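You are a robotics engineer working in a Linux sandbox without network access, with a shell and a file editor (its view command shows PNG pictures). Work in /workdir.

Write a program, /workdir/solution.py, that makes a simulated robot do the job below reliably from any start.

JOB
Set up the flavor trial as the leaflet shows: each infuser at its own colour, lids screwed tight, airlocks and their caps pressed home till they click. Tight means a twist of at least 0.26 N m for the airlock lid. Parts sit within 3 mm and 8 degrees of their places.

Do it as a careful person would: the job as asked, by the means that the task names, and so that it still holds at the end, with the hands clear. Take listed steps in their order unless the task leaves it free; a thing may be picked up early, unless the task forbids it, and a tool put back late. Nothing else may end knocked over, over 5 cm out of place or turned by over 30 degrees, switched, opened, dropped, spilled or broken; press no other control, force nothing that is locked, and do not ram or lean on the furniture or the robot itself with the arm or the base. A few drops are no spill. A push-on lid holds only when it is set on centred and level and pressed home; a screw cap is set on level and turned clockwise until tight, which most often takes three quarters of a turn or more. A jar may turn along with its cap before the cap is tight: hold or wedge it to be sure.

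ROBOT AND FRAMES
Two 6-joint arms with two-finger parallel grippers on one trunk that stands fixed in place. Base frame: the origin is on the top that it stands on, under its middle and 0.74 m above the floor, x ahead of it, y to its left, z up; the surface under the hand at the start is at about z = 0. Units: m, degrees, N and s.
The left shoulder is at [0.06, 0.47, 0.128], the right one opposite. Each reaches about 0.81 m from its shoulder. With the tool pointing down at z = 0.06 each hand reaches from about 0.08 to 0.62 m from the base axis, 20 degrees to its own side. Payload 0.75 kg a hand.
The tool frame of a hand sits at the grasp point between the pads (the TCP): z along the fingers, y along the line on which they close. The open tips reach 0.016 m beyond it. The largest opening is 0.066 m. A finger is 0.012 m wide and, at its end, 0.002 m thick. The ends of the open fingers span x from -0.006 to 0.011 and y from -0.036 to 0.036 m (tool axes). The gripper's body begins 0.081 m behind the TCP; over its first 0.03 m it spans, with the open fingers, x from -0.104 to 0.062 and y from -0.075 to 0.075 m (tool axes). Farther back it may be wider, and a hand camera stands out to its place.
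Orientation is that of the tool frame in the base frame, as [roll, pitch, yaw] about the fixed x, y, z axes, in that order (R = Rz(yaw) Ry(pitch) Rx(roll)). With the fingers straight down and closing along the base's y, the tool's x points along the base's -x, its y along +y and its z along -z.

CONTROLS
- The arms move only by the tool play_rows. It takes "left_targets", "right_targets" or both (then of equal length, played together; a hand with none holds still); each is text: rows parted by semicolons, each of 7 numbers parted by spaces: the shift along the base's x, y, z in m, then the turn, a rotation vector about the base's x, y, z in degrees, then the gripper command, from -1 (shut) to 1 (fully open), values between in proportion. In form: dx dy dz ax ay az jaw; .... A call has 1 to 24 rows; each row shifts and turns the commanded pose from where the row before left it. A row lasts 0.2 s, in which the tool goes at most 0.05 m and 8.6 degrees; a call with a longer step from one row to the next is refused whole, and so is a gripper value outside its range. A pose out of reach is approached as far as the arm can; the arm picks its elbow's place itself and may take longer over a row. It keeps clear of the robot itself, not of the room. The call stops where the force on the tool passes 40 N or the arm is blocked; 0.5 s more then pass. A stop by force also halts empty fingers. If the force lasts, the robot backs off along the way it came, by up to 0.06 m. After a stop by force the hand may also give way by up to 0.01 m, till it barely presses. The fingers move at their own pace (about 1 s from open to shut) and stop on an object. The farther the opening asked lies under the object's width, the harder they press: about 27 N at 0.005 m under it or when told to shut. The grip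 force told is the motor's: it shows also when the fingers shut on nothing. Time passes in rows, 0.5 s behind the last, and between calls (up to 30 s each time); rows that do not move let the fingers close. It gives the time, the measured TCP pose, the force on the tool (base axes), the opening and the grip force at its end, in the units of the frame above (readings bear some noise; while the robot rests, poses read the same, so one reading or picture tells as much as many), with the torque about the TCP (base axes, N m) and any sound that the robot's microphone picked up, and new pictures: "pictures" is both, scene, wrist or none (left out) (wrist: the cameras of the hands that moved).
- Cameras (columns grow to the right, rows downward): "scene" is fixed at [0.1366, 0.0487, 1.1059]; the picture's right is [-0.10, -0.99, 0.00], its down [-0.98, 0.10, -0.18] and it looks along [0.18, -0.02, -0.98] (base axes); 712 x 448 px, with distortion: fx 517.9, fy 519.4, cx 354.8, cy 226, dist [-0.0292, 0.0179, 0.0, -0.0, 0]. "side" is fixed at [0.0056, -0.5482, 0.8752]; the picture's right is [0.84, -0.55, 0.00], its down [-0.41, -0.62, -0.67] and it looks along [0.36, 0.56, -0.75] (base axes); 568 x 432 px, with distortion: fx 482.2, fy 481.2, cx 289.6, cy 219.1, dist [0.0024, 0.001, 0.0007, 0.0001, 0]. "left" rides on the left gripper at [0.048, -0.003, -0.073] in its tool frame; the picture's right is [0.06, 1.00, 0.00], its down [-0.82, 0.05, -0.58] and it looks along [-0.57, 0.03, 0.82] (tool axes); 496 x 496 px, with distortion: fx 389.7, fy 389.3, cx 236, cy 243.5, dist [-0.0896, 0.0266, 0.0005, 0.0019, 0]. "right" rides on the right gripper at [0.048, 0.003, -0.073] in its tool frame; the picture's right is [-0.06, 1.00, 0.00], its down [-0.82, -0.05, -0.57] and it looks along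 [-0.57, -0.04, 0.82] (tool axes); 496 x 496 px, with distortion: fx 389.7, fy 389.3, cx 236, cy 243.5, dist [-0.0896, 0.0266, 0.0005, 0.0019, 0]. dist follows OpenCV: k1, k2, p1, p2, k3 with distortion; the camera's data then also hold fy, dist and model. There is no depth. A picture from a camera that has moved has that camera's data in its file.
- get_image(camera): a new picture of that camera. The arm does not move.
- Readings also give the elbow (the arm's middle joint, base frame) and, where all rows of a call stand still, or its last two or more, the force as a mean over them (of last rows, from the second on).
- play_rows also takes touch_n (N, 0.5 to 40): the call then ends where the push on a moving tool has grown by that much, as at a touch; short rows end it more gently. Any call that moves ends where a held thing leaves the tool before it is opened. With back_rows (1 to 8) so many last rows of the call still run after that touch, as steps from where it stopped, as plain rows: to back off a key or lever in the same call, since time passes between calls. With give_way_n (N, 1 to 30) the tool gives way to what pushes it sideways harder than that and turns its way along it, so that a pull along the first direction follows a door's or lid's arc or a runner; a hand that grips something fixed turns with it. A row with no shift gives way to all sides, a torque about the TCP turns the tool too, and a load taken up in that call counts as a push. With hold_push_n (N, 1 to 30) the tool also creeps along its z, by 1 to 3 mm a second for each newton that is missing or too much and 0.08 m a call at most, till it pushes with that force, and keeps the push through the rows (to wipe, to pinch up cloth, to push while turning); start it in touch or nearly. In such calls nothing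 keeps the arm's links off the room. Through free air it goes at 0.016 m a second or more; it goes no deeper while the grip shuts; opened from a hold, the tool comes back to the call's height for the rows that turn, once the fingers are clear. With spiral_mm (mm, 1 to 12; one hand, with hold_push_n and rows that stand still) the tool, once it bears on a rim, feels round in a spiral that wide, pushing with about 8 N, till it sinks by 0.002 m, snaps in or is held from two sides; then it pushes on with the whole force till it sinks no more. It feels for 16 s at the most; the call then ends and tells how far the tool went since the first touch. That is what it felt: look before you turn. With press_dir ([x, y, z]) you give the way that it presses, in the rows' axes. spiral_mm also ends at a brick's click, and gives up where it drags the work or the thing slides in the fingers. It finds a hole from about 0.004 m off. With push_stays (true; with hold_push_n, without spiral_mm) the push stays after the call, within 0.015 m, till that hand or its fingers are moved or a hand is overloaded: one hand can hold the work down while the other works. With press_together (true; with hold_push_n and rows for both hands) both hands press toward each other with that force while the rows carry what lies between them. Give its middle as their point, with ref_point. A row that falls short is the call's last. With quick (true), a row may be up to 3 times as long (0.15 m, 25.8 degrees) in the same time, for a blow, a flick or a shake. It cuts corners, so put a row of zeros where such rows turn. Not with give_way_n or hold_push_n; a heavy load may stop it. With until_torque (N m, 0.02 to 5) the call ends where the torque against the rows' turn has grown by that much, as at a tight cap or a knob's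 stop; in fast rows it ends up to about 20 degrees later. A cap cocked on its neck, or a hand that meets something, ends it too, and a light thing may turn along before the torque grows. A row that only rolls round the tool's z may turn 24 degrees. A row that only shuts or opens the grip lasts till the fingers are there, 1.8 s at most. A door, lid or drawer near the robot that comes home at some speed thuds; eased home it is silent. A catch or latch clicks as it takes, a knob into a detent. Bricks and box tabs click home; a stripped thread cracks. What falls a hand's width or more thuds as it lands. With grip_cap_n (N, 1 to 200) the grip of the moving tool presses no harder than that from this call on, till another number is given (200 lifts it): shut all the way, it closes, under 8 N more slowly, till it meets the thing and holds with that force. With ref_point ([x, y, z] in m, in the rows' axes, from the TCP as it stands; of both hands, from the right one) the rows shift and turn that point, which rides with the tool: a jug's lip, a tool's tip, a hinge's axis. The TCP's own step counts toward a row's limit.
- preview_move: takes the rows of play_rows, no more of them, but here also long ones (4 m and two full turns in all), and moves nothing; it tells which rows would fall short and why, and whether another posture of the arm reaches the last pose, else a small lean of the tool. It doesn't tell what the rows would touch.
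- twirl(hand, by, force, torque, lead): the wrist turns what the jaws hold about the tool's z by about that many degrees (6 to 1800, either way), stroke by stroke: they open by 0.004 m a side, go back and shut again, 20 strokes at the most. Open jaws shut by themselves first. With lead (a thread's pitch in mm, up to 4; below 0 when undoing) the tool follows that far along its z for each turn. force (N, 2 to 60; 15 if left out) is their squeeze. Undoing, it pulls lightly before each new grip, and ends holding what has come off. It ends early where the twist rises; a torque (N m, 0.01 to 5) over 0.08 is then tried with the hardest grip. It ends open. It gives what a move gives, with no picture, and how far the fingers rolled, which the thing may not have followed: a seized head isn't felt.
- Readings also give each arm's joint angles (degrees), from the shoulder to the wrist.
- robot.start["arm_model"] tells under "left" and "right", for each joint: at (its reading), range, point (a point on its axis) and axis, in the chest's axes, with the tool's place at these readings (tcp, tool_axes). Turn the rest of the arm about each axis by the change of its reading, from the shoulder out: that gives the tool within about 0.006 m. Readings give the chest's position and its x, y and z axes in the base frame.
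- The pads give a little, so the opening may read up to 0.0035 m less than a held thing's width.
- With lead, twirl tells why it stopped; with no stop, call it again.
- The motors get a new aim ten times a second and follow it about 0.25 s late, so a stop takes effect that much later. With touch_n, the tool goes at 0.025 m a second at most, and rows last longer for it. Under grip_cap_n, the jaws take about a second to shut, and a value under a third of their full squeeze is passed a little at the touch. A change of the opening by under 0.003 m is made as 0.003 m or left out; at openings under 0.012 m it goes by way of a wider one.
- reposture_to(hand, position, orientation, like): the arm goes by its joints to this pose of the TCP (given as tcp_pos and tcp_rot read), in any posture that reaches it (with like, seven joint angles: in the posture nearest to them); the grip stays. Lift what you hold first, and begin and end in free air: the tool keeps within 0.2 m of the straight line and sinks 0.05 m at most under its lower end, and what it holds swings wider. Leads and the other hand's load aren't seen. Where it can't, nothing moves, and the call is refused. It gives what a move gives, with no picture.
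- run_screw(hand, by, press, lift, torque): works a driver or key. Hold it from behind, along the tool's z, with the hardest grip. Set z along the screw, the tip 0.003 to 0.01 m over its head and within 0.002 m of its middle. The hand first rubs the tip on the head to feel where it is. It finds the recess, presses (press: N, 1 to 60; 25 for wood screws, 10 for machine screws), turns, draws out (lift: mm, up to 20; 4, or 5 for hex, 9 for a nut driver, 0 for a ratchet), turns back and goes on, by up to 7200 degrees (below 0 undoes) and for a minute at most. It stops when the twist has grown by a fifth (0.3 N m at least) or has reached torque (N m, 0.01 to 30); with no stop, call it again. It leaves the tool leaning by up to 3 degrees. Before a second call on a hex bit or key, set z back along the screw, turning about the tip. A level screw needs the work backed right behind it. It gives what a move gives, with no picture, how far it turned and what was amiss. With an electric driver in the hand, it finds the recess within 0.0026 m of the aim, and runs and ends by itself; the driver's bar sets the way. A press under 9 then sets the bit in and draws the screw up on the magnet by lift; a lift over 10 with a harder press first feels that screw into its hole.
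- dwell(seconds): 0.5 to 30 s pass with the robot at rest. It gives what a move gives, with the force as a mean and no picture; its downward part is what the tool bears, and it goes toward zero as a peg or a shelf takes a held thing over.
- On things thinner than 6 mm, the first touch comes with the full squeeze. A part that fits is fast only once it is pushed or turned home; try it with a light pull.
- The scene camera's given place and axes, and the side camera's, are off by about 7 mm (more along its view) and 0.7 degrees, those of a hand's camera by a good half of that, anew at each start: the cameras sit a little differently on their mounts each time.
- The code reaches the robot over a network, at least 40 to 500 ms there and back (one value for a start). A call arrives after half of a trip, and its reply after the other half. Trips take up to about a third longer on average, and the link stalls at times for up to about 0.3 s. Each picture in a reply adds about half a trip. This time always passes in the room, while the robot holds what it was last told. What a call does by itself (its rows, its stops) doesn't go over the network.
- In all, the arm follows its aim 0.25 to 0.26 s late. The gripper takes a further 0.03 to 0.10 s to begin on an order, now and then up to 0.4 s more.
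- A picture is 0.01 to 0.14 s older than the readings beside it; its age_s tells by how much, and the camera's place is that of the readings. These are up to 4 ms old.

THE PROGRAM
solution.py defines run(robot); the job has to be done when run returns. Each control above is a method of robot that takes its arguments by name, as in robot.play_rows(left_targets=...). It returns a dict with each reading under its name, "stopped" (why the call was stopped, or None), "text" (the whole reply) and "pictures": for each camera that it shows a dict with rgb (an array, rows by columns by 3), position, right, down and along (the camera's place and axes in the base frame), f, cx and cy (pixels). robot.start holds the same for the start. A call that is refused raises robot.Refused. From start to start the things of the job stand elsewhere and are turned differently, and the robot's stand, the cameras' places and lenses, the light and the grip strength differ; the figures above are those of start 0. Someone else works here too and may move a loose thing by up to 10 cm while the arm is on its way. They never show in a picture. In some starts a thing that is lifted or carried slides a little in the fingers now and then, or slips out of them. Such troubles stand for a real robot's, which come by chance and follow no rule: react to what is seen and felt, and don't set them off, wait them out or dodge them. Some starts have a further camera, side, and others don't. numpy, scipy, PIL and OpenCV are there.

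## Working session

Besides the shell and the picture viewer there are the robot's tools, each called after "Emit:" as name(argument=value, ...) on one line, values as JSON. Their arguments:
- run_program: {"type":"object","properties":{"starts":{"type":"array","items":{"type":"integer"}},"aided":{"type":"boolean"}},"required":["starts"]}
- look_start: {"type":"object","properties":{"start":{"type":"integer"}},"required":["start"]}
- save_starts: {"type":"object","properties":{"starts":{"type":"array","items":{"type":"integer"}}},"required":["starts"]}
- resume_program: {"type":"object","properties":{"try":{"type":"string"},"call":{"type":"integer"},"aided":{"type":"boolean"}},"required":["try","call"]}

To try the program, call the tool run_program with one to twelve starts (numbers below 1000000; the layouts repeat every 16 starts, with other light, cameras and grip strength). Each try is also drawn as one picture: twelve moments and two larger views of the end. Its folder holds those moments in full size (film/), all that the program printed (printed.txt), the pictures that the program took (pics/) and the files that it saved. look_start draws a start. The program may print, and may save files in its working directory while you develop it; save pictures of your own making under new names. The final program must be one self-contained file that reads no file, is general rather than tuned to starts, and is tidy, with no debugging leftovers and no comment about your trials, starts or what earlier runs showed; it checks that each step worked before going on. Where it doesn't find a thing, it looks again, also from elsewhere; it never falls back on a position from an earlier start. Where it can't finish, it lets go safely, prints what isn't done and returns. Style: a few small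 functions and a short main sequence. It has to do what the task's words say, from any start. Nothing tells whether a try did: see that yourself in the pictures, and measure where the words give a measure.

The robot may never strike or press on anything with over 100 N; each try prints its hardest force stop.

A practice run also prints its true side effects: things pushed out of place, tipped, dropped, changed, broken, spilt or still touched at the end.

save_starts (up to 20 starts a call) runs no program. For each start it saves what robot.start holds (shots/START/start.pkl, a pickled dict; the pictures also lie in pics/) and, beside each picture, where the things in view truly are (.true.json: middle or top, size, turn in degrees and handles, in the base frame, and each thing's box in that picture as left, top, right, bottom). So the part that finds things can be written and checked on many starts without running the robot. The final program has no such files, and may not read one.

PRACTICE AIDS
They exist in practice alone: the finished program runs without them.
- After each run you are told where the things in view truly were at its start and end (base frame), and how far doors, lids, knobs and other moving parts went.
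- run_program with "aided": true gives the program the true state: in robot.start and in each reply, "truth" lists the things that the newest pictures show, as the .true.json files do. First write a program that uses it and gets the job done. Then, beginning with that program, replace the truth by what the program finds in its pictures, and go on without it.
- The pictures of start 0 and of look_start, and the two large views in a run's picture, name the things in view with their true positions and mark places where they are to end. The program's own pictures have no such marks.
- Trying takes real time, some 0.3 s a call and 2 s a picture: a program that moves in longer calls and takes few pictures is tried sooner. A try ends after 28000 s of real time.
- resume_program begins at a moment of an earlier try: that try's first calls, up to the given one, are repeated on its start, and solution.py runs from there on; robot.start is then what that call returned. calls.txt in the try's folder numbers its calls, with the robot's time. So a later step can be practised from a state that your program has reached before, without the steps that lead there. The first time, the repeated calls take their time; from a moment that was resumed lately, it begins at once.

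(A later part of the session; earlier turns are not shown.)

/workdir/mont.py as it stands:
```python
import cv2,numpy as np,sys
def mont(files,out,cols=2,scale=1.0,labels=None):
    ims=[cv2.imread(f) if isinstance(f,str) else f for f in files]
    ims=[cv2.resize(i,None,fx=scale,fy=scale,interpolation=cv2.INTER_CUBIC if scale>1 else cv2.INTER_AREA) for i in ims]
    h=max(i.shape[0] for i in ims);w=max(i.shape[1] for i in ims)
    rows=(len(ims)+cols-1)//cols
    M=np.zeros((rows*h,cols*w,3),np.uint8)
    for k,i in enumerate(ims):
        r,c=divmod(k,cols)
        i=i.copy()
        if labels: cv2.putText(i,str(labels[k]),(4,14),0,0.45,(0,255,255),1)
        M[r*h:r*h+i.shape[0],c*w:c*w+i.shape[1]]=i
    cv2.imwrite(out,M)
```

View /workdir/v/a.png

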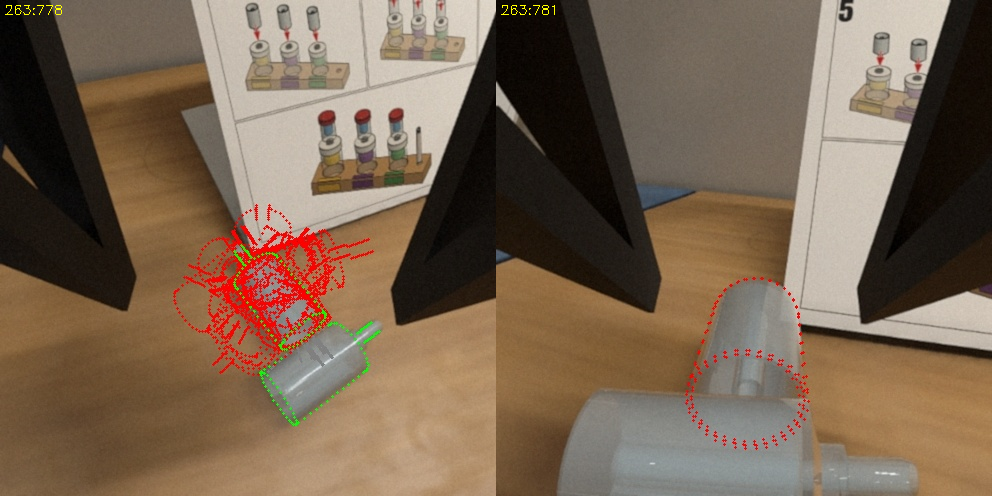

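```bash
cd /workdir && sed -n 425,615p runs/061_start263/dev.txt | cut -c1-200
```

```text
[729]   fit see_place holder 0.52/0.14 moved [-1.6  2.5  0.1] tilt 0.0 | err [-3.7 -2.6  0.1] tilt 0
[729]   fit see_place lid 0.76/1.00 moved [-1.   0.7  0.7] tilt 0.6 | err [-4.5 -3.2  0.7] tilt 0
[739] lower -> None s(1.5,2.2,1.1) s(-1.0,-0.4,3.6) s(0.5,0.8,1.3) s(0.9,1.0,1.4) 116(0.3,0.7,0.2|4) 112(-0.3,0.9,0.9|3) 108(-0.3,0.3,-0.1|4) 105(-0.5,0.4,-0.1|5) 102(-0.1,0.5,-1.2|4)
[740]   fit see_held body 0.44/0.86 moved [-0.1  0.  -0.1] tilt 0.5 | err [-3.8 -2.5  0.9] tilt 2
[744]   fit check_seat body 0.47/1.00 moved [0.3 0.7 1.6] tilt 0.6 | err [-4.3 -1.5  1.3] tilt 0
[744]   fit check_seat body 0.49/1.00 moved [-0.1  0.2  0.6] tilt 0.4 | err [-4.4 -1.3  1.9] tilt 0
[744]   fit check_seat body 0.53/1.00 moved [ 0.3  0.5 -1.9] tilt 0.3 | err [-4.3 -1.6  1.9] tilt 0
[744] === advance airlock body t 1182
[744] press_home airlock body slot 2
[751]   fit check_seat body 0.51/0.97 moved [-0.5 -2.1  1.8] tilt 0.7 | err [-4.  -5.   0.8] tilt 0
[751]   fit check_seat body 0.55/1.00 moved [-0.1  0.1  0.5] tilt 0.6 | err [-4.1 -4.9  1.3] tilt 0
[751]   fit check_seat body 0.54/1.00 moved [-0.7 -2.3 -1.7] tilt 0.4 | err [-4.2 -5.2  1.3] tilt 0
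[757]    press None [-0.6  1.1 -0.1] F [ 9.3 12.   2.3] Mz 0.09 w 0.0 g 0
[758]    press 8 [-1.1  0.5 -0.6] F [ 3.   1.9 10.6] Mz 0.02 w 0.0 g 0
[759]    press 13 [-1.8 -0.1 -0.9] F [-2.  -4.3 13.6] Mz 0.09 w 0.0 g 0
[760]    HEARD ['heard: snap']
[760]    press 18 [-1.7  0.  -1.7] F [-5.3 -6.6 16.8] Mz 0.06 w 0.0 g 0
[762]    press 18 [-2.5  0.  28.8] F [ -6.3 -10.1  -4. ] Mz -0.02 w 0.0 g 0
[762] === advance airlock body t 1211
[762] pick_up airlock body left slot 0 tilt -55 head 16 open 51 cost 4.2 turn True at [517.3 310.6  18.4]
[768]   fit examine body 0.25/1.00 moved [-1.8  1.3  1.6] tilt 89.8
[768]   fit examine body 0.25/1.00 moved [-2.   1.2 -2.3] tilt 89.8
[768] !!! MISHAP the airlock body is not where it was
[768] === recover
[774]   fit check_holder holder 0.54/0.43 moved [ 0.5 -0.8 -0.3] tilt 0.0 | err [-3.2 -3.4 -0.3] tilt 0
[774]   fit check_holder holder 0.55/0.43 moved [ 0.6 -0.9 -0.3] tilt 0.0 | err [-3.1 -3.5 -0.3] tilt 0
[774] spot -> holder 0.37 [328.   2.]
[774]   fit check_holder holder 0.40/1.00 moved [ 1.7 -1.1 -0.4] tilt 0.0 | err [-3.3 -4.1 -0.4] tilt 0
[774] === advance airlock body t 1238
[775] spot -> airlock body 0.69 [548.6 325.3]
[775] spot -> airlock body 0.60 [474.9 299.9] fallen
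[778]   fit <genexpr> body 0.52/1.00 moved [ 5.5 -2.4  0.7] tilt 90.2
[778]   fit <genexpr> body 0.52/1.00 moved [ 5.5 -2.4  0.7] tilt 90.2
[778]   fit <genexpr> body 0.48/0.76 moved [-18.3 -10.    0.5] tilt 89.9 | err [36.7  7.   0. ] tilt 91
[778]   fit <genexpr> body 0.48/0.76 moved [-18.2 -10.1   0.3] tilt 89.8 | err [36.8  6.9 -0.2] tilt 91
[778]   fit <genexpr> body 0.48/0.76 moved [-18.1 -10.2   0.4] tilt 89.8 | err [36.9  6.8 -0.1] tilt 91
[778]   fit <genexpr> body 0.52/1.00 moved [ 5.4 -2.3  0.7] tilt 90.0
[778]   fit inspect body 0.52/1.00 moved [-0.1  0.1  0.2] tilt 90.2
[778]   fit refine body 0.47/0.92 moved [-0.  -0.7  0.2] tilt 90.7 | err [ 1.4 -6.8 -0.6] tilt 91
[778] pick_up airlock body left slot 0 tilt -55 head 18 open 51 cost 3.8 turn True at [517.3 309.8  18.5]
[781]   fit examine body 0.22/1.00 moved [1.2 3.  0.7] tilt 89.3
[781]   fit examine body 0.21/1.00 moved [-2.1  1.9 -1.7] tilt 88.2
[781] !!! MISHAP the airlock body is not where it was
[781] === recover
[787]   fit check_holder holder 0.55/0.43 moved [ 0.5 -0.7 -0.3] tilt 0.0 | err [-3.2 -3.4 -0.3] tilt 0
[787]   fit check_holder holder 0.55/0.43 moved [ 0.5 -0.8 -0.3] tilt 0.0 | err [-3.2 -3.5 -0.3] tilt 0
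[787] spot -> holder 0.37 [328.   2.]
[787]   fit check_holder holder 0.41/1.00 moved [ 1.7 -1.1 -0.4] tilt 0.0 | err [-3.3 -4.1 -0.4] tilt 0
[787] === advance airlock body t 1266
[788] spot -> airlock body 0.42 [456.2 280.5]
[788] spot -> airlock body 0.27 [450.9 291.9] fallen
[791]   fit <genexpr> body 0.45/0.76 moved [ 5.1  1.9 -0.4] tilt 88.4 | err [38.1  6.9 -0.9] tilt 91
[791]   fit <genexpr> body 0.45/0.76 moved [ 5.1  1.9 -0.5] tilt 88.5 | err [38.1  6.9 -1. ] tilt 91
[791]   fit <genexpr> body 0.49/1.00 moved [28.8  9.8  0.2] tilt 91.4
[791]   fit <genexpr> body 0.49/1.00 moved [28.8  9.8  0.1] tilt 91.7
[791]   fit <genexpr> body 0.45/0.76 moved [ 5.1  1.9 -0.4] tilt 88.8 | err [38.1  6.9 -0.9] tilt 91
[791]   fit inspect body 0.49/1.00 moved [ 0.1  0.1 -0.1] tilt 92.1
[791]   fit refine body 0.47/0.92 moved [ 0.6 -0.4 -0.2] tilt 90.6 | err [ 2.1 -6.6 -1. ] tilt 91
[791] pick_up airlock body left slot 0 tilt -55 head 19 open 51 cost 4.3 turn True at [519.  309.9  17.6]
[794]   fit examine body 0.22/1.00 moved [0.5 3.3 0.7] tilt 91.6
[794]   fit examine body 0.22/1.00 moved [ 0.2  3.2 -3.1] tilt 91.5
[794] !!! MISHAP the airlock body is not where it was
[794] === recover
[800]   fit check_holder holder 0.54/0.43 moved [ 0.6 -0.8 -0.3] tilt 0.0 | err [-3.2 -3.4 -0.3] tilt 0
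[800]   fit check_holder holder 0.54/0.43 moved [ 0.6 -0.9 -0.3] tilt 0.0 | err [-3.1 -3.6 -0.3] tilt 0
[800] spot -> holder 0.37 [328.   2.]
[800]   fit check_holder holder 0.41/1.00 moved [ 1.7 -1.1 -0.4] tilt 0.0 | err [-3.3 -4.1 -0.4] tilt 0
[800] === advance airlock body t 1294
[801] spot -> airlock body 0.32 [525.3 249.4]
[801] spot -> airlock body 0.21 [539.9 254.4] fallen
[804]   fit <genexpr> body 0.51/1.00 moved [ 5.7 23.7  0.2] tilt 89.9
[804]   fit <genexpr> body 0.51/1.00 moved [ 5.7 23.7  0.3] tilt 90.0
[804]   fit <genexpr> body 0.52/1.00 moved [ 5.7 23.8  0.3] tilt 90.1
[804]   fit <genexpr> body 0.48/0.76 moved [-18.2  16.3   0.3] tilt 89.9 | err [36.8  7.3 -0.2] tilt 91
[804]   fit <genexpr> body 0.48/0.76 moved [-18.2  16.2   0.3] tilt 89.8 | err [36.8  7.2 -0.2] tilt 91
[804]   fit <genexpr> body 0.48/0.76 moved [-18.1  16.1   0.1] tilt 89.7 | err [36.9  7.1 -0.4] tilt 91
[804]   fit inspect body 0.52/1.00 moved [-0.1  0.   0.3] tilt 90.2
[804]   fit refine body 0.53/0.91 moved [-0.2  0.4  1.8] tilt 93.5 | err [ 1.2 -5.8  0.9] tilt 91
[804] pick_up airlock body left slot 0 tilt -55 head 18 open 51 cost 4.4 turn True at [517.6 309.8  18.1]
[807]   fit examine body 0.22/1.00 moved [1.3 2.7 0.6] tilt 89.0
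[807]   fit examine body 0.22/1.00 moved [-1.8  2.1 -2. ] tilt 89.7
[807] !!! MISHAP the airlock body is not where it was
[807] === recover
[813]   fit check_holder holder 0.54/0.43 moved [ 0.5 -0.6 -0.2] tilt 0.0 | err [-3.2 -3.3 -0.2] tilt 0
[813]   fit check_holder holder 0.55/0.43 moved [ 0.6 -0.8 -0.3] tilt 0.0 | err [-3.2 -3.5 -0.3] tilt 0
[813] spot -> holder 0.37 [328.   2.]
[813]   fit check_holder holder 0.41/1.00 moved [ 1.8 -1.  -0.4] tilt 0.0 | err [-3.2 -4.  -0.4] tilt 0
[813] === advance airlock body t 1322
[814] spot -> airlock body 0.29 [478.7 364.6]
[814] spot -> airlock body 0.18 [534.9 306.4] fallen
[817]   fit <genexpr> body 0.49/0.76 moved [  2.6 -26.4   0.6] tilt 89.0 | err [37.6  6.6  0.1] tilt 91
[817]   fit <genexpr> body 0.49/0.76 moved [  2.7 -26.4   0.6] tilt 88.7 | err [37.7  6.6  0.1] tilt 91
[817]   fit <genexpr> body 0.49/0.76 moved [  2.7 -26.4   0.7] tilt 88.6 | err [37.7  6.6  0.2] tilt 91
[817]   fit <genexpr> body 0.51/1.00 moved [ 26.3 -18.5   1.3] tilt 91.2
[817]   fit <genexpr> body 0.51/1.00 moved [ 26.3 -18.5   1.2] tilt 91.3
[817]   fit inspect body 0.51/1.00 moved [-0.   0.1  0.2] tilt 91.5
[817]   fit refine body 0.47/0.89 moved [ 0.7 -1.2 -0.2] tilt 90.8 | err [ 1.8 -6.9  0.8] tilt 91
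[817] pick_up airlock body left slot 0 tilt -55 head 19 open 51 cost 4.3 turn True at [518.3 309.6  19. ]
[820]   fit examine body 0.22/1.00 moved [-1.9  2.6  1.1] tilt 90.0
[820]   fit examine body 0.22/1.00 moved [-2.8  2.3 -2.5] tilt 89.7
[820] !!! MISHAP the airlock body is not where it was
[820] === recover
[826]   fit check_holder holder 0.54/0.43 moved [ 0.6 -0.8 -0.3] tilt 0.0 | err [-3.1 -3.4 -0.3] tilt 0
[826]   fit check_holder holder 0.54/0.43 moved [ 0.6 -0.8 -0.3] tilt 0.0 | err [-3.2 -3.4 -0.3] tilt 0
[826] spot -> holder 0.37 [328.   2.]
[826]   fit check_holder holder 0.41/1.00 moved [ 1.8 -1.1 -0.4] tilt 0.0 | err [-3.2 -4.1 -0.4] tilt 0
[826] === advance airlock body t 1351
[827] spot -> airlock body 0.27 [506.7 372.6]
[827] spot -> airlock body 0.18 [532.1 298.9] fallen
[830]   fit <genexpr> body 0.46/1.00 moved [ -2.3 -26.1   0.9] tilt 90.1
[830]   fit <genexpr> body 0.47/1.00 moved [ -2.3 -26.1   1. ] tilt 90.4
[830]   fit inspect body 0.46/1.00 moved [-0.1  0.1  0.3] tilt 90.2
[830]   fit refine body 0.46/0.87 moved [ 0.7 -1.3 -0. ] tilt 91.1 | err [ 1.9 -7.   0.9] tilt 91
[830] pick_up airlock body left slot 0 tilt -55 head 17 open 51 cost 4.3 turn True at [517.6 309.9  18.7]
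[833]   fit examine body 0.24/1.00 moved [-1.9  2.   0.9] tilt 89.7
[833]   fit examine body 0.24/1.00 moved [-2.   1.9 -3. ] tilt 89.8
[833] !!! MISHAP the airlock body is not where it was
[833] === recover
[839]   fit check_holder holder 0.54/0.43 moved [ 0.5 -0.7 -0.3] tilt 0.0 | err [-3.2 -3.4 -0.3] tilt 0
[839]   fit check_holder holder 0.55/0.43 moved [ 0.6 -0.9 -0.3] tilt 0.0 | err [-3.1 -3.5 -0.3] tilt 0
[839] spot -> holder 0.37 [328.   2.]
[839]   fit check_holder holder 0.41/1.00 moved [ 1.8 -1.  -0.4] tilt 0.0 | err [-3.2 -4.  -0.4] tilt 0
[839] === advance airlock body t 1380
[840] spot -> airlock body 0.18 [548.6 325.3]
[840] spot -> airlock body 0.11 [546.1 251.9] fallen
[840] spot -> airlock body 0.13 [548.6 325.3]
[840] spot -> airlock body 0.02 [ 381. -544.] fallen
[844] spot -> airlock body 0.06 [ 375. -522.]
[844] spot -> airlock body 0.05 [ 375. -534.] fallen
[847] spot -> airlock body 0.09 [309.9 482.9]
[847] spot -> airlock body 0.04 [309.  481.9] fallen
[853] spot -> airlock body 0.54 [ 557.6 -106.8]
[853] spot -> airlock body 0.51 [ 598.1 -120.8] fallen
[856]   fit inspect body 0.41/1.00 moved [-0.2  0.4  0.2] tilt 96.6
[856]   fit refine rack 0.70/0.43 moved [2.8 0.7 0.6] tilt 0.0
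[856] pick_up airlock body left slot 0 tilt -42 head -73 open 51 cost 2.5 turn True at [458.2 289.2  18.9]
[863]   fit examine body 0.46/1.00 moved [-0.4  1.5  1.1] tilt 90.4 | err [ 0.8 -4.3  2.1] tilt 91
[867]   fit examine body 0.44/1.00 moved [-0.2  0.2  0.2] tilt 90.1 | err [ 0.6 -4.1  2.2] tilt 91
[867]   fit examine body 0.33/1.00 moved [-0.3  0.9  0.3] tilt 90.3 | err [-7.2 20.7  2.5] tilt 91
[868] reach_in -> [ 0.9 -0.2  0.6] F [-7.   1.9  4. ] Mz -0.04 w 50.4 g 0
[869] pick_up -> airlock body left slot 0 tilt -42 head -73 open 51 cost 2.0 turn True at [457.6 290.9  20.2] F [-5.6 -0.9  2.8] Mz 0.19 w 34.3 g 17 grasp off [3.3 0.  5. ]
[872]   fit see_held body 0.53/0.87 moved [-0.  -0.1 -1. ] tilt 0.6 | err [-1.7 -5.   1.4] tilt 0
[872]   fit see_place holder 0.53/0.09 moved [-0.1 -2.1 -0.9] tilt 0.0 | err [-3.8 -4.7 -0.9] tilt 0
[872]   fit see_place lid 0.78/1.00 moved [-0.4  0.2  1.1] tilt 0.2
[881] lower -> None s(1.8,0.6,-0.9) s(-0.2,0.2,1.3) 116(-0.8,1.1,-0.1|2) 112(-0.8,0.7,1.3|4) 108(-0.6,0.4,1.8|3) 105(-0.6,0.6,1.3|4) 102(-0.8,0.4,1.6|4) 98(-0.8,0.5,1.1|4)
[882]   fit see_held body 0.36/0.87 moved [ 0. -0. -0.] tilt 0.2 | err [-2.9 -4.7  0.3] tilt 1
[886]   fit check_seat body 0.51/1.00 moved [-0.4 -0.7  1.7] tilt 0.3 | err [-2.6 -4.9  1. ] tilt 0
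[886]   fit check_seat body 0.55/1.00 moved [-0.1 -0.1  0.6] tilt 0.2 | err [-2.7 -5.   1.5] tilt 0
[886]   fit check_seat body 0.56/1.00 moved [-0.8 -1.  -1.4] tilt 0.5 | err [-3.  -5.2  1.9] tilt 0
[886] === advance airlock body t 1472
[886] press_home airlock body slot 0
[889]   fit check_seat body 0.44/1.00 moved [0.7 0.  2.3] tilt 0.8 | err [-1.1 -4.4  1.3] tilt 0
[889]   fit check_seat body 0.50/1.00 moved [-0.2  0.1  1. ] tilt 0.6 | err [-1.2 -4.3  2.2] tilt 0
[889]   fit check_seat body 0.51/1.00 moved [ 0.4 -0.3 -0.7] tilt 0.6 | err [-1.4 -4.7  2.3] tilt 0
[896]    press None [-0.1 -0.1  1.1] F [ 2.2 -1.1  3.1] Mz -0.07 w 0.0 g 8
[897]    press 8 [-0.7  0.1  0.5] F [-0.6  1.8  9.8] Mz 0.00 w 0.0 g 8
[898]    HEARD ['heard: snap']
[898]    press 13 [-0.4 -0.4 -0.4] F [ 2.5 -1.5 19.8] Mz -0.07 w 0.0 g 8
[900]    press 13 [-1.4 -1.2 29.8] F [-5.9  9.7 -4.2] Mz -0.06 w 0.0 g 9
[900] === advance airlock body t 1492
[900] pick_up none
[900] !!! MISHAP the airlock body is out of reach
[900] === recover
[906]   fit check_holder holder 0.55/0.43 moved [ 0.6  1.1 -0.3] tilt 0.0 | err [-3.2 -3.7 -0.3] tilt 0
[906]   fit check_holder holder 0.55/0.43 moved [ 0.6  1.3 -0.3] tilt 0.0 | err [-3.2 -3.4 -0.3] tilt 0
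[906] spot -> holder 0.36 [328.   2.]
[906]   fit check_holder holder 0.40/1.00 moved [ 1.8 -1.1 -0.4] tilt 0.0 | err [-3.2 -4.1 -0.4] tilt 0
[906] === advance airlock body t 1503
[907] spot -> airlock body 0.52 [444.2 258.5]
[907] spot -> airlock body 0.39 [444.2 258.5] fallen
[910]   fit inspect body 0.38/1.00 moved [-0.   0.   0.1] tilt 90.4
[910] pick_up airlock body left slot 1 tilt -90 head -157 open 51 cost 10.0 turn False at [498.3 287.2  18.1]
[913]   fit examine body 0.23/1.00 moved [-3.2  1.2 -0.5] tilt 88.4
[913]   fit examine body 0.23/1.00 moved [-3.2  1.3 -4.4] tilt 88.2
[913] !!! MISHAP the airlock body is not where it was
[913] === recover
[919]   fit check_holder holder 0.55/0.43 moved [ 0.6  1.1 -0.3] tilt 0.0 | err [-3.2 -3.6 -0.3] tilt 0
[919]   fit check_holder holder 0.55/0.43 moved [ 0.6  1.2 -0.3] tilt 0.0 | err [-3.2 -3.5 -0.3] tilt 0
[919] spot -> holder 0.37 [328.   2.]
[919]   fit check_holder holder 0.40/1.00 moved [ 1.8 -1.1 -0.4] tilt 0.0 | err [-3.2 -4.1 -0.4] tilt 0
[919] === advance airlock body t 1536
[920] spot -> airlock body 0.35 [574.6 276.7]
[920] spot -> airlock body 0.25 [571.8 270.5] fallen
[923]   fit inspect body 0.40/1.00 moved [ 0.1 -0.1 -0.3] tilt 89.9
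[923] pick_up airlock body left slot 1 tilt -42 head 11 open 51 cost 2.4 turn True at [521.1 297.   16.6]
[926]   fit examine body 0.47/1.00 moved [-1.8  1.1  3.1] tilt 89.7
[931]   fit examine body 0.47/1.00 moved [-0.4 -0.   0.5] tilt 89.7
[931]   fit examine body 0.30/1.00 moved [-0.8 -0.4  0.3] tilt 90.9
[932] reach_in -> [-0.7 -1.  -1.4] F [-6.5  4.4  3.1] Mz 0.11 w 49.9 g 0
[933] pick_up -> airlock body left slot 1 tilt -42 head 10 open 51 cost 1.6 turn True at [518.9 298.1  20.2] F [-7.4  4.4  3.2] Mz 0.04 w 34.3 g 17 grasp off [4.4 0.  8. ]
[937]   fit see_held body 0.52/0.88 moved [ 0.1 -0.3  0. ] tilt 1.3
```

```bash
cd /workdir && cat src/45_plan.py && cat src/20_sight.py && sed -n 60,117p src/17_parts.py
```

```text
# ---------------------------------------------------------------- choosing how to take and put

STANDOFF = 0.055
TURNS = DEG * np.arange(0, 360, 10)
# How far the hand may lean from a part's axis (degrees), and what that costs.
STANDING_TILTS = {0: 0, -12: 0.2, 12: 0.4, -24: 1, 24: 1.5, -36: 3, 36: 3.5, 46: 6}
THERMOMETER_TILTS = {16: 0, 8: 0.5, 24: 1, 30: 6}    # these show both ends of its scale, and so how it has swivelled
LYING_TILTS = {-42: 0, -55: 1, -70: 3, 55: 4, 70: 6, -90: 6, 90: 7, -110: 8, 110: 8, -130: 9, 130: 9}
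CLUMSY = {(JAR, -36), (LID, 36), (LID, 46), (BODY, -90), (BODY, 90)}    # held so, a part can be moved but hardly lined up by sight
DETOUR, HOPELESS = 7.0, 80.0
PEEKS = MM * np.array(list(product(range(-130, 60, 10), range(0, 80, 10), (18, 30, 42))))


@dataclass
class Move:
    cost: float
    part: Thing
    slot: int
    arm: Arm = None
    take: np.ndarray = None    # the tool's pose at the part
    opening: float = WIDEST
    direct: bool = False       # whether it goes straight to its slot, without a stop on the table


def grasp_of(kind, tilt, hold):
    """The tool's pose in the frame of a part that it holds."""
    return shift(z=hold) @ leaning(0, tilt * DEG) @ shift(-PAD, 0, -kind.depth)


def opening_for(kind, gap=0.008):
    return min(2 * (kind.radius + gap), WIDEST)


def peek_pose(kind, grasp):
    """A near pose of the tool, in the frame of the part when home, from which its camera sees past the part to its place, or None."""
    def pixels(points):
        p = apply(inv(usual @ CAMERA), points)
        return 50 + 83 * p[..., :2] / p[..., 2:]

    usual = grasp_of(kind, 6 * round(np.arctan2(grasp[0, 2], -grasp[2, 2]) / DEG / 6), kind.hold)
    sight = np.ones((100, 100), np.uint8)
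    for shape in (kind.outline(), *apply(usual, finger_outlines(2 * kind.radius))):
        cv2.fillConvexPoly(sight, cv2.convexHull(pixels(shape).astype(np.int32)), 0)
    seen = sample(sight, pixels(ring(GOES_ON.get(kind, JAR).radius, 0)[::2, :3] - PEEKS[:, None])).mean(1)
    best = np.argmin(norm(PEEKS) - 0.2 * seen)
    return shift(*PEEKS[best]) @ shift(z=kind.entry - kind.seat) @ grasp if seen[best] > 0.3 else None


def work_cost(bench, arm, poses, opening, solids, bound=np.inf, load=None):
    """What it costs to be at each of these poses, at the last one with a load: strain of the arm and want of room."""
    cost = max(arm.strain(pose) for pose in poses)
    if cost >= bound:
        return np.inf
    balls = [arm.balls(pose, opening) for pose in poses[:-1]] + [arm.balls(poses[-1], opening, load)]
    lowest = min(points[:, 2].min() for points, _ in balls)
    return cost + excess(-min(bench.room(each, solids, -0.009) for each in balls), -0.012, 0.004) + excess(-lowest, 0, 0.002)


def best_turn(bench, arm, poses_at, opening, solids, turns=TURNS, load=None):
    """The cheapest turn about a part's axis, and its cost. Staying as the hand is now has a small advantage."""
    best = np.inf, None
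    for turn in turns:
        poses = poses_at(turn)
        change = min(angle_between(poses[0], arm.pose) / (8 * DEG), 1) * 0.8 + 0.2 * abs(arm.inverse(poses[0])[5]) / np.pi
        cost = change + work_cost(bench, arm, poses, opening, solids, best[0] - change, load)
        best = (cost, turn) if cost < best[0] else best
    return best


def plan(bench, part, slot, direct=False):
    """The best way to take a part that is meant for a slot, or (slot None) for a better place on the table."""
    kind, moves = part.kind, [Move(HOPELESS, part, slot)]
    around_part, around_place = bench.solids([part, *bench.stack(part.slot)]), bench.solids([part, *bench.stack(slot)])
    standing, upside_down = part.pose[2, 2] > 0.9, part.pose[2, 2] < -0.9
    holds = [kind.hold] * (not upside_down) + [kind.height / 2] * (not standing and not direct)
    tilts = LYING_TILTS if not standing else THERMOMETER_TILTS if kind is THERMOMETER else STANDING_TILTS
    for hold, (tilt, awkward), arm in product(holds, tilts.items(), bench.arms):
        grasp, takes, awkward = grasp_of(kind, tilt, hold), [], awkward + 8 * (hold != kind.hold)
        if awkward > min(move.cost for move in moves):
            continue
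        for opening, cramped in {opening_for(kind, 0.0045): 1.5, opening_for(kind): 0}.items():
            cost, turn = best_turn(bench, arm, lambda t: [part.pose @ spin(t) @ grasp @ shift(z=-z) for z in (0, STANDOFF / 2, STANDOFF)], opening, around_part)
            takes.append((cost + cramped + awkward, opening, turn))
        cost, opening, turn = min(takes)
        if cost < np.inf:
            take = part.pose @ spin(turn) @ grasp
            if slot is not None and hold == kind.hold and (kind, tilt) not in CLUMSY:
                moves.append(Move(cost + plan_put(bench, arm, kind, grasp, slot, around_place)[0], part, slot, arm, take, opening, True))
            if not direct and part.stops < 8 and not (standing and kind is THERMOMETER):
                moves.append(Move(cost - 0.7 * awkward + DETOUR + part.stops, part, slot, arm, take, opening))
    return min(moves, key=lambda move: move.cost)


def plan_put(bench, arm, kind, grasp, slot, solids):
    """The cost of bringing a held part to its slot, and the best turn about its axis for that (None if there is no way)."""
    tool, peek = shift(z=kind.release - kind.seat) @ grasp, peek_pose(kind, grasp)
    if peek is None:
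        return np.inf, None
    poses = np.array([tool, tool @ shift(z=-STANDOFF), peek])
    place, load = bench.place(kind, slot), apply(inv(grasp), kind.outline())
    return best_turn(bench, arm, lambda t: place @ spin(t) @ poses, opening_for(kind), solids, load=load)


def plan_stop(bench, arm):
    """Where and how to put the held part down so that it is easy to take on to the holder: the part's pose."""
    part, kind, solids = arm.held, arm.held.kind, bench.solids()
    spots = np.array([(x, y, 0.02) for x in np.arange(0.1, 0.52, 0.02) for y in np.arange(-0.24, 0.25, 0.02)])
    rooms = np.array([min(bench.room((p[None], np.zeros(1)), solids, -1), 0.075) - 0.1 * abs(p[1]) for p in spots])
    options = []
    for _ in range(4):
        at = spots[rooms.argmax()]
        rooms[norm(spots - at) < 0.06] = -1
        for tilt, heading in [(0, 0)] * (0 in kind.tilts) + [(90, heading) for heading in TURNS[::3]]:
            rest = resting(kind, shift(*at[:2]) @ spin(heading), tilt)
            cost, turn = best_turn(bench, arm, lambda t: [rest @ spin(t) @ arm.grasp @ shift(z=-z) for z in (0, STANDOFF)],
                                   opening_for(kind), solids, TURNS[::18] if tilt else TURNS)
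            if cost < min([40, *(option[0] for option in options)]):
                onward = plan(bench.foresee(kind), Thing(kind, part.look, rest), WELL if kind is THERMOMETER else 1, direct=True)
                options.append((cost + min(onward.cost, 40) + 5 * (tilt > min(kind.tilts)), rest @ spin(turn)))
    if not options:
        raise Mishap(f"there is no room to put the {kind.name} down")
    return min(options, key=lambda option: option[0])[1]


def next_move(bench, kind):
    """Pairs the loose parts of a kind with their slots, and gives the easiest of these moves."""
    loose = sorted((part for part in bench.parts if part.kind is kind and part.slot is None), key=lambda part: part.middle()[1, 3])
    free = [slot for slot in ([WELL] if kind is THERMOMETER else range(WELL)) if all(part.kind is not kind for part in bench.stack(slot))]
    slots = [bench.tags.index(part.look) for part in loose] if kind is INFUSER else sorted(free, key=lambda slot: bench.place(kind, slot)[1, 3])
    return min((plan(bench, part, slot) for part, slot in zip(loose, slots)), key=lambda move: move.cost - (move.slot == 1))


# ---------------------------------------------------------------- pictures

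class View:
    """A picture together with the pose of its camera."""

    def __init__(self, picture, pose=None):
        self.rgb, self.picture = picture["rgb"], picture
        axes = Rotation.from_matrix(np.array([picture[k] for k in ("right", "down", "along")]).T).as_rotvec()
        self.pose = motion(np.r_[picture["position"], axes]) if pose is None else pose
        self.open = np.pad(np.ones(np.subtract(self.rgb.shape[:2], 8), np.uint8), 4)
        self.tone = cv2.GaussianBlur(np.log(self.rgb.astype(np.float32) + 40), (0, 0), 1.0)
        gx, gy = (cv2.Sobel(self.tone, -1, k, 1 - k) / 8 for k in (1, 0))
        xx, xy, yy = (gx * gx).sum(2), (gx * gy).sum(2), (gy * gy).sum(2)
        self.faint = max(2.5 * np.sqrt(np.median(xx + yy)), 0.01)
        level = self.faint**2 + 0.5 * (xx + yy + cv2.dilate(xx + yy, np.ones((3, 3))))
        self.grain, self.blurred = np.dstack([(xx - yy) / level, 2 * xy / level]).astype(np.float32), {}

    def project(self, points, pose=np.eye(4)):
        p, (k1, k2, p1, p2, k3) = self.picture, self.picture["dist"]
        c = apply((inv(self.pose) @ pose).astype(np.float32), np.asarray(points, np.float32))
        x, y = (c[..., k] / np.maximum(c[..., 2], 1e-3) for k in (0, 1))
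        r = np.minimum(x * x + y * y, 1.5)
        gain = 1 + r * (k1 + r * (k2 + r * k3))
        return np.stack([p["f"] * (x * gain + 2 * p1 * x * y + p2 * (r + 2 * x * x)) + p["cx"],
                         p["fy"] * (y * gain + 2 * p2 * x * y + p1 * (r + 2 * y * y)) + p["cy"]], -1)

    def without(self, things, margin=9):
        """The same picture, with these things marked as hiding what lies behind them."""
        view = copy(self)
        view.open = self.open.copy()
        for thing in things:
            view.hide(thing.kind.outline(), thing.pose, margin)
        return view

    def hide(self, points, pose, margin=9):
        if apply(inv(self.pose) @ pose, points)[:, 2].min() < 0.01:
            return
        hull = cv2.convexHull(self.project(points, pose).clip(-3000, 3000).astype(np.int32))
        cv2.fillConvexPoly(self.open, hull, 0)
        cv2.polylines(self.open, [hull], True, 0, margin)

    def lay(self, edges, pose):
        """Where edges fall in the picture, their normals there, and which of them are in open sight."""
        uv = self.project(edges[:, :3], pose)
        along = unit(self.project(edges[:, :3] + MM * edges[:, 3:], pose) - uv)
        return uv, along[:, ::-1] * [1, -1], sample(self.open, uv[None])[0] > 0

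    def nearest_edge(self, uv, normal, reach):
        """How far along each normal the next edge in the picture lies, and how clear it is (0 to 1)."""
        steps = np.arange(-reach - 1, reach + 1.1, 0.5)
        profile = sample(self.tone, uv[:, None] + normal[:, None] * steps[:, None])
        slope, steps = norm(profile[:, 2:] - profile[:, :-2]), steps[2:-2]
        before, here, after = slope[:, :-2], slope[:, 1:-1], slope[:, 2:]
        clear = here**2 / (here**2 + self.faint**2) * (here >= np.maximum(before, after))
        at = np.arange(len(uv)), (clear * np.exp(-(steps / reach)**2)).argmax(1)
        fine = 0.25 * (after - before)[at] / np.maximum((2 * here - before - after)[at], 1e-6)
        return steps[at[1]] + fine.clip(-0.5, 0.5), clear[at]

    def agreement(self, uv, normal, blur):
        """How well the picture's edges run along those at uv."""
        if blur not in self.blurred:
            self.blurred[blur] = cv2.GaussianBlur(self.grain, (0, 0), blur) * np.float32(max(1, blur / 1.2))
        double = np.c_[normal[:, 0]**2 - normal[:, 1]**2, 2 * normal[:, 0] * normal[:, 1]].astype(np.float32)
        return np.einsum("knc,nc->kn", sample(self.blurred[blur], uv), double) * sample(self.open, uv)


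def sample(image, uv):
    return cv2.remap(image, uv.astype(np.float32), None, cv2.INTER_LINEAR)


@dataclass
class Fit:
    pose: np.ndarray
    match: float
    seen: float
    points: int
    information: np.ndarray
    pivot: np.ndarray

    def evidence(self, chance):
        """How much speaks for the fit beyond a match by chance: a fair measure between shapes with many edges and with few."""
        return (self.match - chance) * self.points


def fit(view, edges_for, pose, sigma, pivot=np.zeros(3), draws=4000):
    """Moves a shape, within about sigma of its pose, till its edges lie on those of the picture."""
    def placed(x):
        return pose @ motion(x * sigma, pivot)

    def laid(x):
        edges = edges_for((inv(placed(x)) @ view.pose)[:3, 3])
        return edges[:, :3], *view.lay(edges, placed(x))

    rng, x = np.random.default_rng(0), np.zeros(6)
    points, uv, normal, seen = laid(x)
    pixels = np.median(norm(view.project(points, placed(np.eye(6))) - uv), 1) + 1e-6
    cloud = np.vstack([x, rng.uniform(-2.5, 2.5, (draws, 6))])
    for blur in np.geomspace(np.clip(np.sort(pixels)[-2] / 8, 1.5, 5), 1.0, 5) if draws else ():
        score = view.agreement(view.project(points, placed(cloud)), normal, blur).mean(1) - 0.004 * (cloud**2).sum(1)
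        best = cloud[np.argsort(-score)[:30]]
        cloud = np.vstack([best, np.repeat(best, 30, 0) + rng.normal(size=(900, 6)) * np.minimum(blur / pixels, 0.6)])
        x = best[0]
        points, uv, normal, seen = laid(x)
    for reach in (5, 4, 3, 2, 2):
        off, clear = view.nearest_edge(uv, normal, reach)
        slopes = ((view.project(points, placed(x + 0.05 * np.eye(6))) - uv) * normal).sum(2).T / 0.05
        step = np.zeros(6)
        for _ in range(4):
            weight = 0.5 * seen * clear / (1 + (3 * (off - slopes @ step) / reach)**2)
            information = slopes.T @ (slopes * weight[:, None])
            step = np.linalg.solve(information + np.eye(6), slopes.T @ (weight * off) - x)
        x = x + step
        points, uv, normal, seen = laid(x)
    match = view.agreement(uv[None], normal, 0.6).sum() / max(seen.sum(), 12)
    return Fit(placed(x), match, seen.mean(), seen.sum(), information / np.outer(sigma, sigma), shift(*-pivot))



SLOTS = [(-0.1184, 0.0042), (-0.0231, 0.0042), (0.0722, 0.0042), (0.1393, 0.0042)]
WELL = 3
HOLDER = Block("holder", (0.165, 0.042), 0.034, tuple((0.027 if k < WELL else 0.0073, 0.0324, *xy) for k, xy in enumerate(SLOTS)),
               tuple((x - 0.0301, x + 0.0301, -0.0416, -0.0278) for x, _ in SLOTS[:WELL]))
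RACK = Block("rack", (0.1145, 0.0185), 0.022, ())

JAR = Kind("jar", ((0.0263, 0.008, 0.075),), ((0.0212, 0.0955), (0.0241, 0.0955), (0.0243, 0.005)),
           hold=0.068, depth=0.005, entry=0.034, inside=0.02, release=0.008, seat=0.008, tilts=(0, 90), least=0.3, glass=True)
INFUSER = Kind("infuser", ((0.0195, 0, 0.044), (0.0239, 0.044, 0.047)), ((0.0195, 0), (0.0239, 0.044), (0.0239, 0.047), (0.0172, 0.047)),
               hold=0.0455, depth=0.001, entry=0.1035, inside=0.086, release=0.078, seat=0.0595, tilts=(0, 86, 180))
LID = Kind("lid", ((0.0282, 0, 0.0172), (0.0098, 0.0172, 0.022)),
           ((0.0282, 0), (0.0249, 0), (0.0282, 0.0172), (0.0098, 0.0172), (0.0098, 0.022), (0.0066, 0.022)),
           hold=0.0095, depth=0.0085, entry=0.1065, inside=0.1043, release=0.098, seat=0.092, tilts=(0, 90, 180))
BODY = Kind("airlock body", ((0.0175, 0.025, 0.078), (0.0036, 0.001, 0.015)), ((0.0175, 0.025), (0.0175, 0.078)),
            hold=0.056, depth=0.007, entry=0.114, inside=0.106, release=0.1, seat=0.097, tilts=(90, 55, 120, 180), least=0.37, stem=0.025)
BELL = Kind("airlock bell", ((0.0103, 0, 0.0375),), ((0.0103, 0), (0.0068, 0), (0.0103, 0.0375)),
            hold=0.028, depth=0.0105, entry=0.175, inside=0.167, release=0.16, seat=0.135, tilts=(0, 90, 180))
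CAP = Kind("airlock cap", ((0.021, 0, 0.0113),), ((0.0213, 0), (0.019, 0), (0.0207, 0.0113)),
           hold=0.0065, depth=0.0105, entry=0.175, inside=0.173, release=0.168, seat=0.167, tilts=(0, 90, 180))
THERMOMETER = Kind("thermometer", ((0.007, 0.002, 0.126),), ((0.007, 0.002), (0.007, 0.028), (0.007, 0.118), (0.007, 0.126), (0.005, 0.128)),
                   hold=0.08, depth=0.011, entry=0.034, inside=0.02, release=0.008, seat=0.008, tilts=(0, 90), least=0.35)
# From close by a body is clear as glass, so other edges tell where it is: on the table its collar, in the fingers its tube,
# in a stack the lid under it.
CUP = replace(BODY, walls=((0.018, 0.025, 0.078),), rings=((0.018, 0.078), (0.0166, 0.078)), least=0.14, glass=True)
CLOSE_UP = {BODY: replace(BODY, walls=(*CUP.walls, (0.0048, 0.002, 0.015), (0.0074, 0.019, 0.023)),
                          rings=(*CUP.rings, (0.0178, 0.025), (0.0075, 0.0163)), least=0.28)}
IN_HAND = {BODY: replace(CUP, walls=(*CUP.walls, (0.0166, 0.027, 0.078), (0.005, 0.03, 0.072), (0.0038, 0.001, 0.013)),
                         rings=(*CUP.rings, (0.0172, 0.025), (0.005, 0.072), (0.0034, 0.072)), least=0.25)}
IN_STACK = {BODY: replace(CUP, rings=(*CUP.rings, (0.0282, 0.013), (0.0098, 0.018)), least=0.22)}
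# The ends of a jar look alike end on. From the side, its neck and its thick foot tell them apart.
FALLEN_JAR = replace(JAR, walls=((0.0264, 0.002, 0.075), (0.0222, 0.015, 0.07), (0.0244, 0.08, 0.095)),
                     rings=((0.0235, 0), (0.0262, 0.005), (0.0237, 0.0955)))
ORDER = (JAR, INFUSER, LID, BODY, BELL, CAP, THERMOMETER)
GOES_ON = {INFUSER: JAR, LID: INFUSER, BODY: LID, BELL: BODY, CAP: BODY}
FLAVOURS = ("yellow", "purple", "green")


@dataclass(eq=False)
class Thing:
    kind: Kind
    look: str
    pose: np.ndarray = None
    slot: int = None
    done: bool = False
    likeness: float = 0.0    # how much it looked like itself from afar
    stops: int = 0           # how often its way to the holder has been broken off

    def middle(self):
        return self.pose @ shift(z=self.kind.height / 2)


def resting(kind, pose, tilt):
    """A part with its middle over a pose on the table, and its top tipped toward x by tilt degrees."""
    pose = pose @ pitch(tilt * DEG) @ shift(z=-kind.height / 2)
    return shift(z=-apply(pose, kind.outline())[:, 2].min()) @ pose
```

```bash
cd /workdir && cat dev/lib.py | head -80; grep -n -E "MISHAP|spot ->|fit inspect|pick_up |set_down" runs/061_start268/dev.txt | sed -n 20,75p | cut -c1-190
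```

```text
import glob,pickle,json,sys
exec(''.join(open(f).read() for f in sorted(glob.glob('/workdir/src/*.py'))))
np.set_printoptions(suppress=True, precision=1, linewidth=220)
def load_fits(run):
    d=sorted(glob.glob(f'/workdir/runs/{run}*'))[0]; F=pickle.load(open(d+'/fits.pkl','rb'))
    for f in F: f['dir']=d
    return F
def view_of(f):
    p=pickle.load(open('%s/ov/%04d.pic'%(f['dir'],f['n']),'rb')); p['rgb']=cv2.imdecode(p['rgb'],1)
    v=View(p,f['cam']); v.open=cv2.imdecode(f['open'],0); return v
def draw(v,edges_for,pose,col=(0,255,0),im=None):
    im=v.rgb[...,::-1].copy() if im is None else im
    uv,_,seen=v.lay(edges_for((inv(pose)@v.pose)[:3,3]),pose)
    for p,s in zip(uv,seen):
        if abs(p).max()<5000: cv2.circle(im,(int(round(p[0])),int(round(p[1]))),1,col if s else (128,128,128),-1)
    return im
class _R: pass
def bench_at(run, call):
    d=sorted(glob.glob(f'/workdir/runs/{run}*'))[0]; st=pickle.load(open(f'{d}/st/{call}.pkl','rb'))
    r=_R(); r.start=pickle.load(open('/workdir/shots/0/start.pkl','rb')); b=Bench(r)
    for a,x in zip(b.arms,st['arms']): vars(a).update(x,robot=r)
    vars(b).update(st['bench'],robot=r); b.clutter=b.clutter.astype(np.float32)
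    for t,x in zip([b.holder,b.rack,*b.parts],st['things']): vars(t).update(x)
    return b
def pic_of(run,n):
    d=sorted(glob.glob(f'/workdir/runs/{run}*'))[0]; p=pickle.load(open('%s/ov/%04d.pic'%(d,n),'rb')); p['rgb']=cv2.imdecode(p['rgb'],1); return p
def load_drops(run='039'):
    D=[]
    for f in sorted(glob.glob(f'/workdir/runs/{run}_start*/drops.pkl')):
        for d in pickle.load(open(f,'rb')): d['s']=int(f.split('start')[1].split('/')[0]); D.append(d)
    return D
def kept(p):
    v=View(dict(p,rgb=cv2.imdecode(p['rgb'],1)),p['cam']); v.open=cv2.imdecode(p['open'],0); return v
KINDS={k.name:k for k in (HOLDER,RACK,*ORDER)}
sys.path.insert(0,'/workdir')
from mont import mont
def crop(im,c,r): c=np.array(c).astype(int)+400; return cv2.copyMakeBorder(im,400,400,400,400,0)[c[1]-r:c[1]+r,c[0]-r:c[0]+r].copy()
22:[5] spot -> jar 0.74 [ 94. 310.]
39:[57] spot -> rack 0.71 [394.  46.]
41:[57] spot -> lid 0.97 [  56. -138.]
42:[57] spot -> lid 0.89 [ 316. -266.]
43:[57] spot -> lid 0.82 [ 480. -212.]
44:[57] spot -> infuser 0.51 [364. 256.]
45:[57] spot -> infuser 0.72 [234. 376.]
46:[57] spot -> infuser 0.69 [384. 392.]
47:[57] spot -> airlock cap 0.97 [210.  40.]
48:[57] spot -> airlock cap 0.97 [106.   4.]
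49:[57] spot -> airlock cap 0.97 [136. -74.]
50:[57] spot -> airlock body 0.98 [493.5 218.2]
51:[57] spot -> airlock body 0.93 [ 386. -121.]
52:[57] spot -> airlock body 0.91 [501.1 163.9]
53:[57] spot -> airlock bell 0.98 [  94. -278.]
54:[57] spot -> airlock bell 0.94 [ 198. -198.]
55:[57] spot -> airlock bell 0.91 [ 208. -376.]
56:[57] spot -> jar 0.82 [184. 224.]
57:[57] spot -> jar 0.82 [ 98. 192.]
58:[57] spot -> jar 0.74 [110. 318.]
65:[64]   fit inspect body 0.63/1.00 moved [ 0.3 -0.3 -0.7] tilt 91.0 | err [ 1.2 -0.5 -3. ] tilt 90
73:[71]   fit inspect body 0.61/1.00 moved [-0. -0. -0.] tilt 90.0
78:[77]   fit inspect body 0.57/1.00 moved [ 0.4 -0.1 -1.1] tilt 88.9 | err [-0.1 -0.  -3.6] tilt 90
80:[80]   fit inspect infuser 0.70/1.00 moved [ 0.  -0.  -0.1] tilt 0.2 | err [-0.6  0.7 -1.2] tilt 0
82:[80] pick_up jar left slot 1 tilt 0 head -30 open 66 cost 1.0 turn True at [184.  224.   47.8]
86:[88] pick_up -> jar left slot 1 tilt 0 head -30 open 66 cost 0.2 turn True at [186.3 224.1  47.8] F [ 1.5 -3.5  6.1] Mz 0.06 w 51.1 g 17 grasp off [1.5 0.  3.8]
96:[110] pick_up jar left slot 0 tilt -12 head -70 open 66 cost 2.0 turn True at [110.  318.   47.8]
100:[118] pick_up -> jar left slot 0 tilt -12 head -70 open 66 cost 0.4 turn True at [112.9 316.1  45.7] F [ 0.5 -1.3  3. ] Mz -0.01 w 51.9 g 18 grasp off [3.4 0.  4.1]
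110:[140] pick_up jar left slot 2 tilt 12 head -80 open 66 cost 3.6 turn True at [ 98.  192.   47.8]
113:[143] !!! MISHAP the jar is not where it was
117:[149] spot -> holder 0.50 [290. -10.]
120:[150] spot -> jar 0.88 [ 14. 180.]
121:[150] spot -> jar 0.44 [ 26.8 142.6] fallen
123:[154]   fit inspect jar 0.54/1.00 moved [-0.1  1.1  1.4] tilt 0.2 | err [ 3.1 -1.6  0.9] tilt 0
124:[154] pick_up jar left slot 2 tilt 12 head -100 open 66 cost 3.6 turn True at [ 18.1 179.4  48.9]
128:[164] pick_up -> jar left slot 2 tilt 12 head -100 open 66 cost 2.8 turn True at [ 18.1 179.7  49. ] F [-1.8 -2.2  3.7] Mz 0.08 w 51.9 g 17 grasp off [2.3 0.  4.2]
131:[168] !!! MISHAP the jar is not seen in the fingers
133:[168] set_down jar
138:[182] spot -> holder 0.51 [280.   6.]
141:[182] pick_up jar left slot 2 tilt -12 head -70 open 66 cost 2.0 turn True at [160.  120.   42.8]
144:[186] !!! MISHAP the jar is not where it was
148:[192] spot -> holder 0.52 [280.   6.]
151:[193] spot -> jar 0.44 [270. -58.]
152:[193] spot -> jar 0.42 [ 233.2 -127.4] fallen
153:[197]   fit inspect jar 0.30/1.00 moved [0.1 0.1 0.3] tilt 86.6
154:[197]   fit inspect jar 0.36/1.00 moved [ 0.1 -0.3 -0.5] tilt 35.1
155:[197] pick_up jar right slot 2 tilt -42 head -73 open 66 cost 3.6 turn True at [279.9 -63.5  35.5]
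161:[210] !!! MISHAP the jar is not where it was
165:[216] spot -> holder 0.51 [280.   6.]
168:[217] spot -> jar 0.22 [ 260. -144.]
169:[217] spot -> jar 0.44 [200.1  77.4] fallen
170:[221]   fit inspect jar 0.43/1.00 moved [ 0.3 -0.5  1.6] tilt 91.1 | err [1.4 0.2 1.2] tilt 90
171:[221] pick_up jar right slot 2 tilt -55 head 135 open 66 cost 4.9 turn True at [174.4 117.2  28.2]
175:[233] pick_up -> jar right slot 2 tilt -55 head 135 open 66 cost 4.1 turn True at [176.6 116.4  27.9] F [-1.2 -6.3  1.4] Mz 0.10 w 52.6 g 20 grasp off [4.9 0.  4.4]
185:[256] pick_up infuser left slot 1 tilt -12 head -30 open 64 cost 1.9 turn True at [234.  376.   23.5]
190:[267] pick_up -> infuser left slot 1 tilt -12 head -30 open 64 cost 1.1 turn True at [234.2 372.8  23.7] F [ 3.6 -1.6  5.2] Mz 0.07 w 44.9 g 19 grasp off [ 3.5  0.  -0.5]
```

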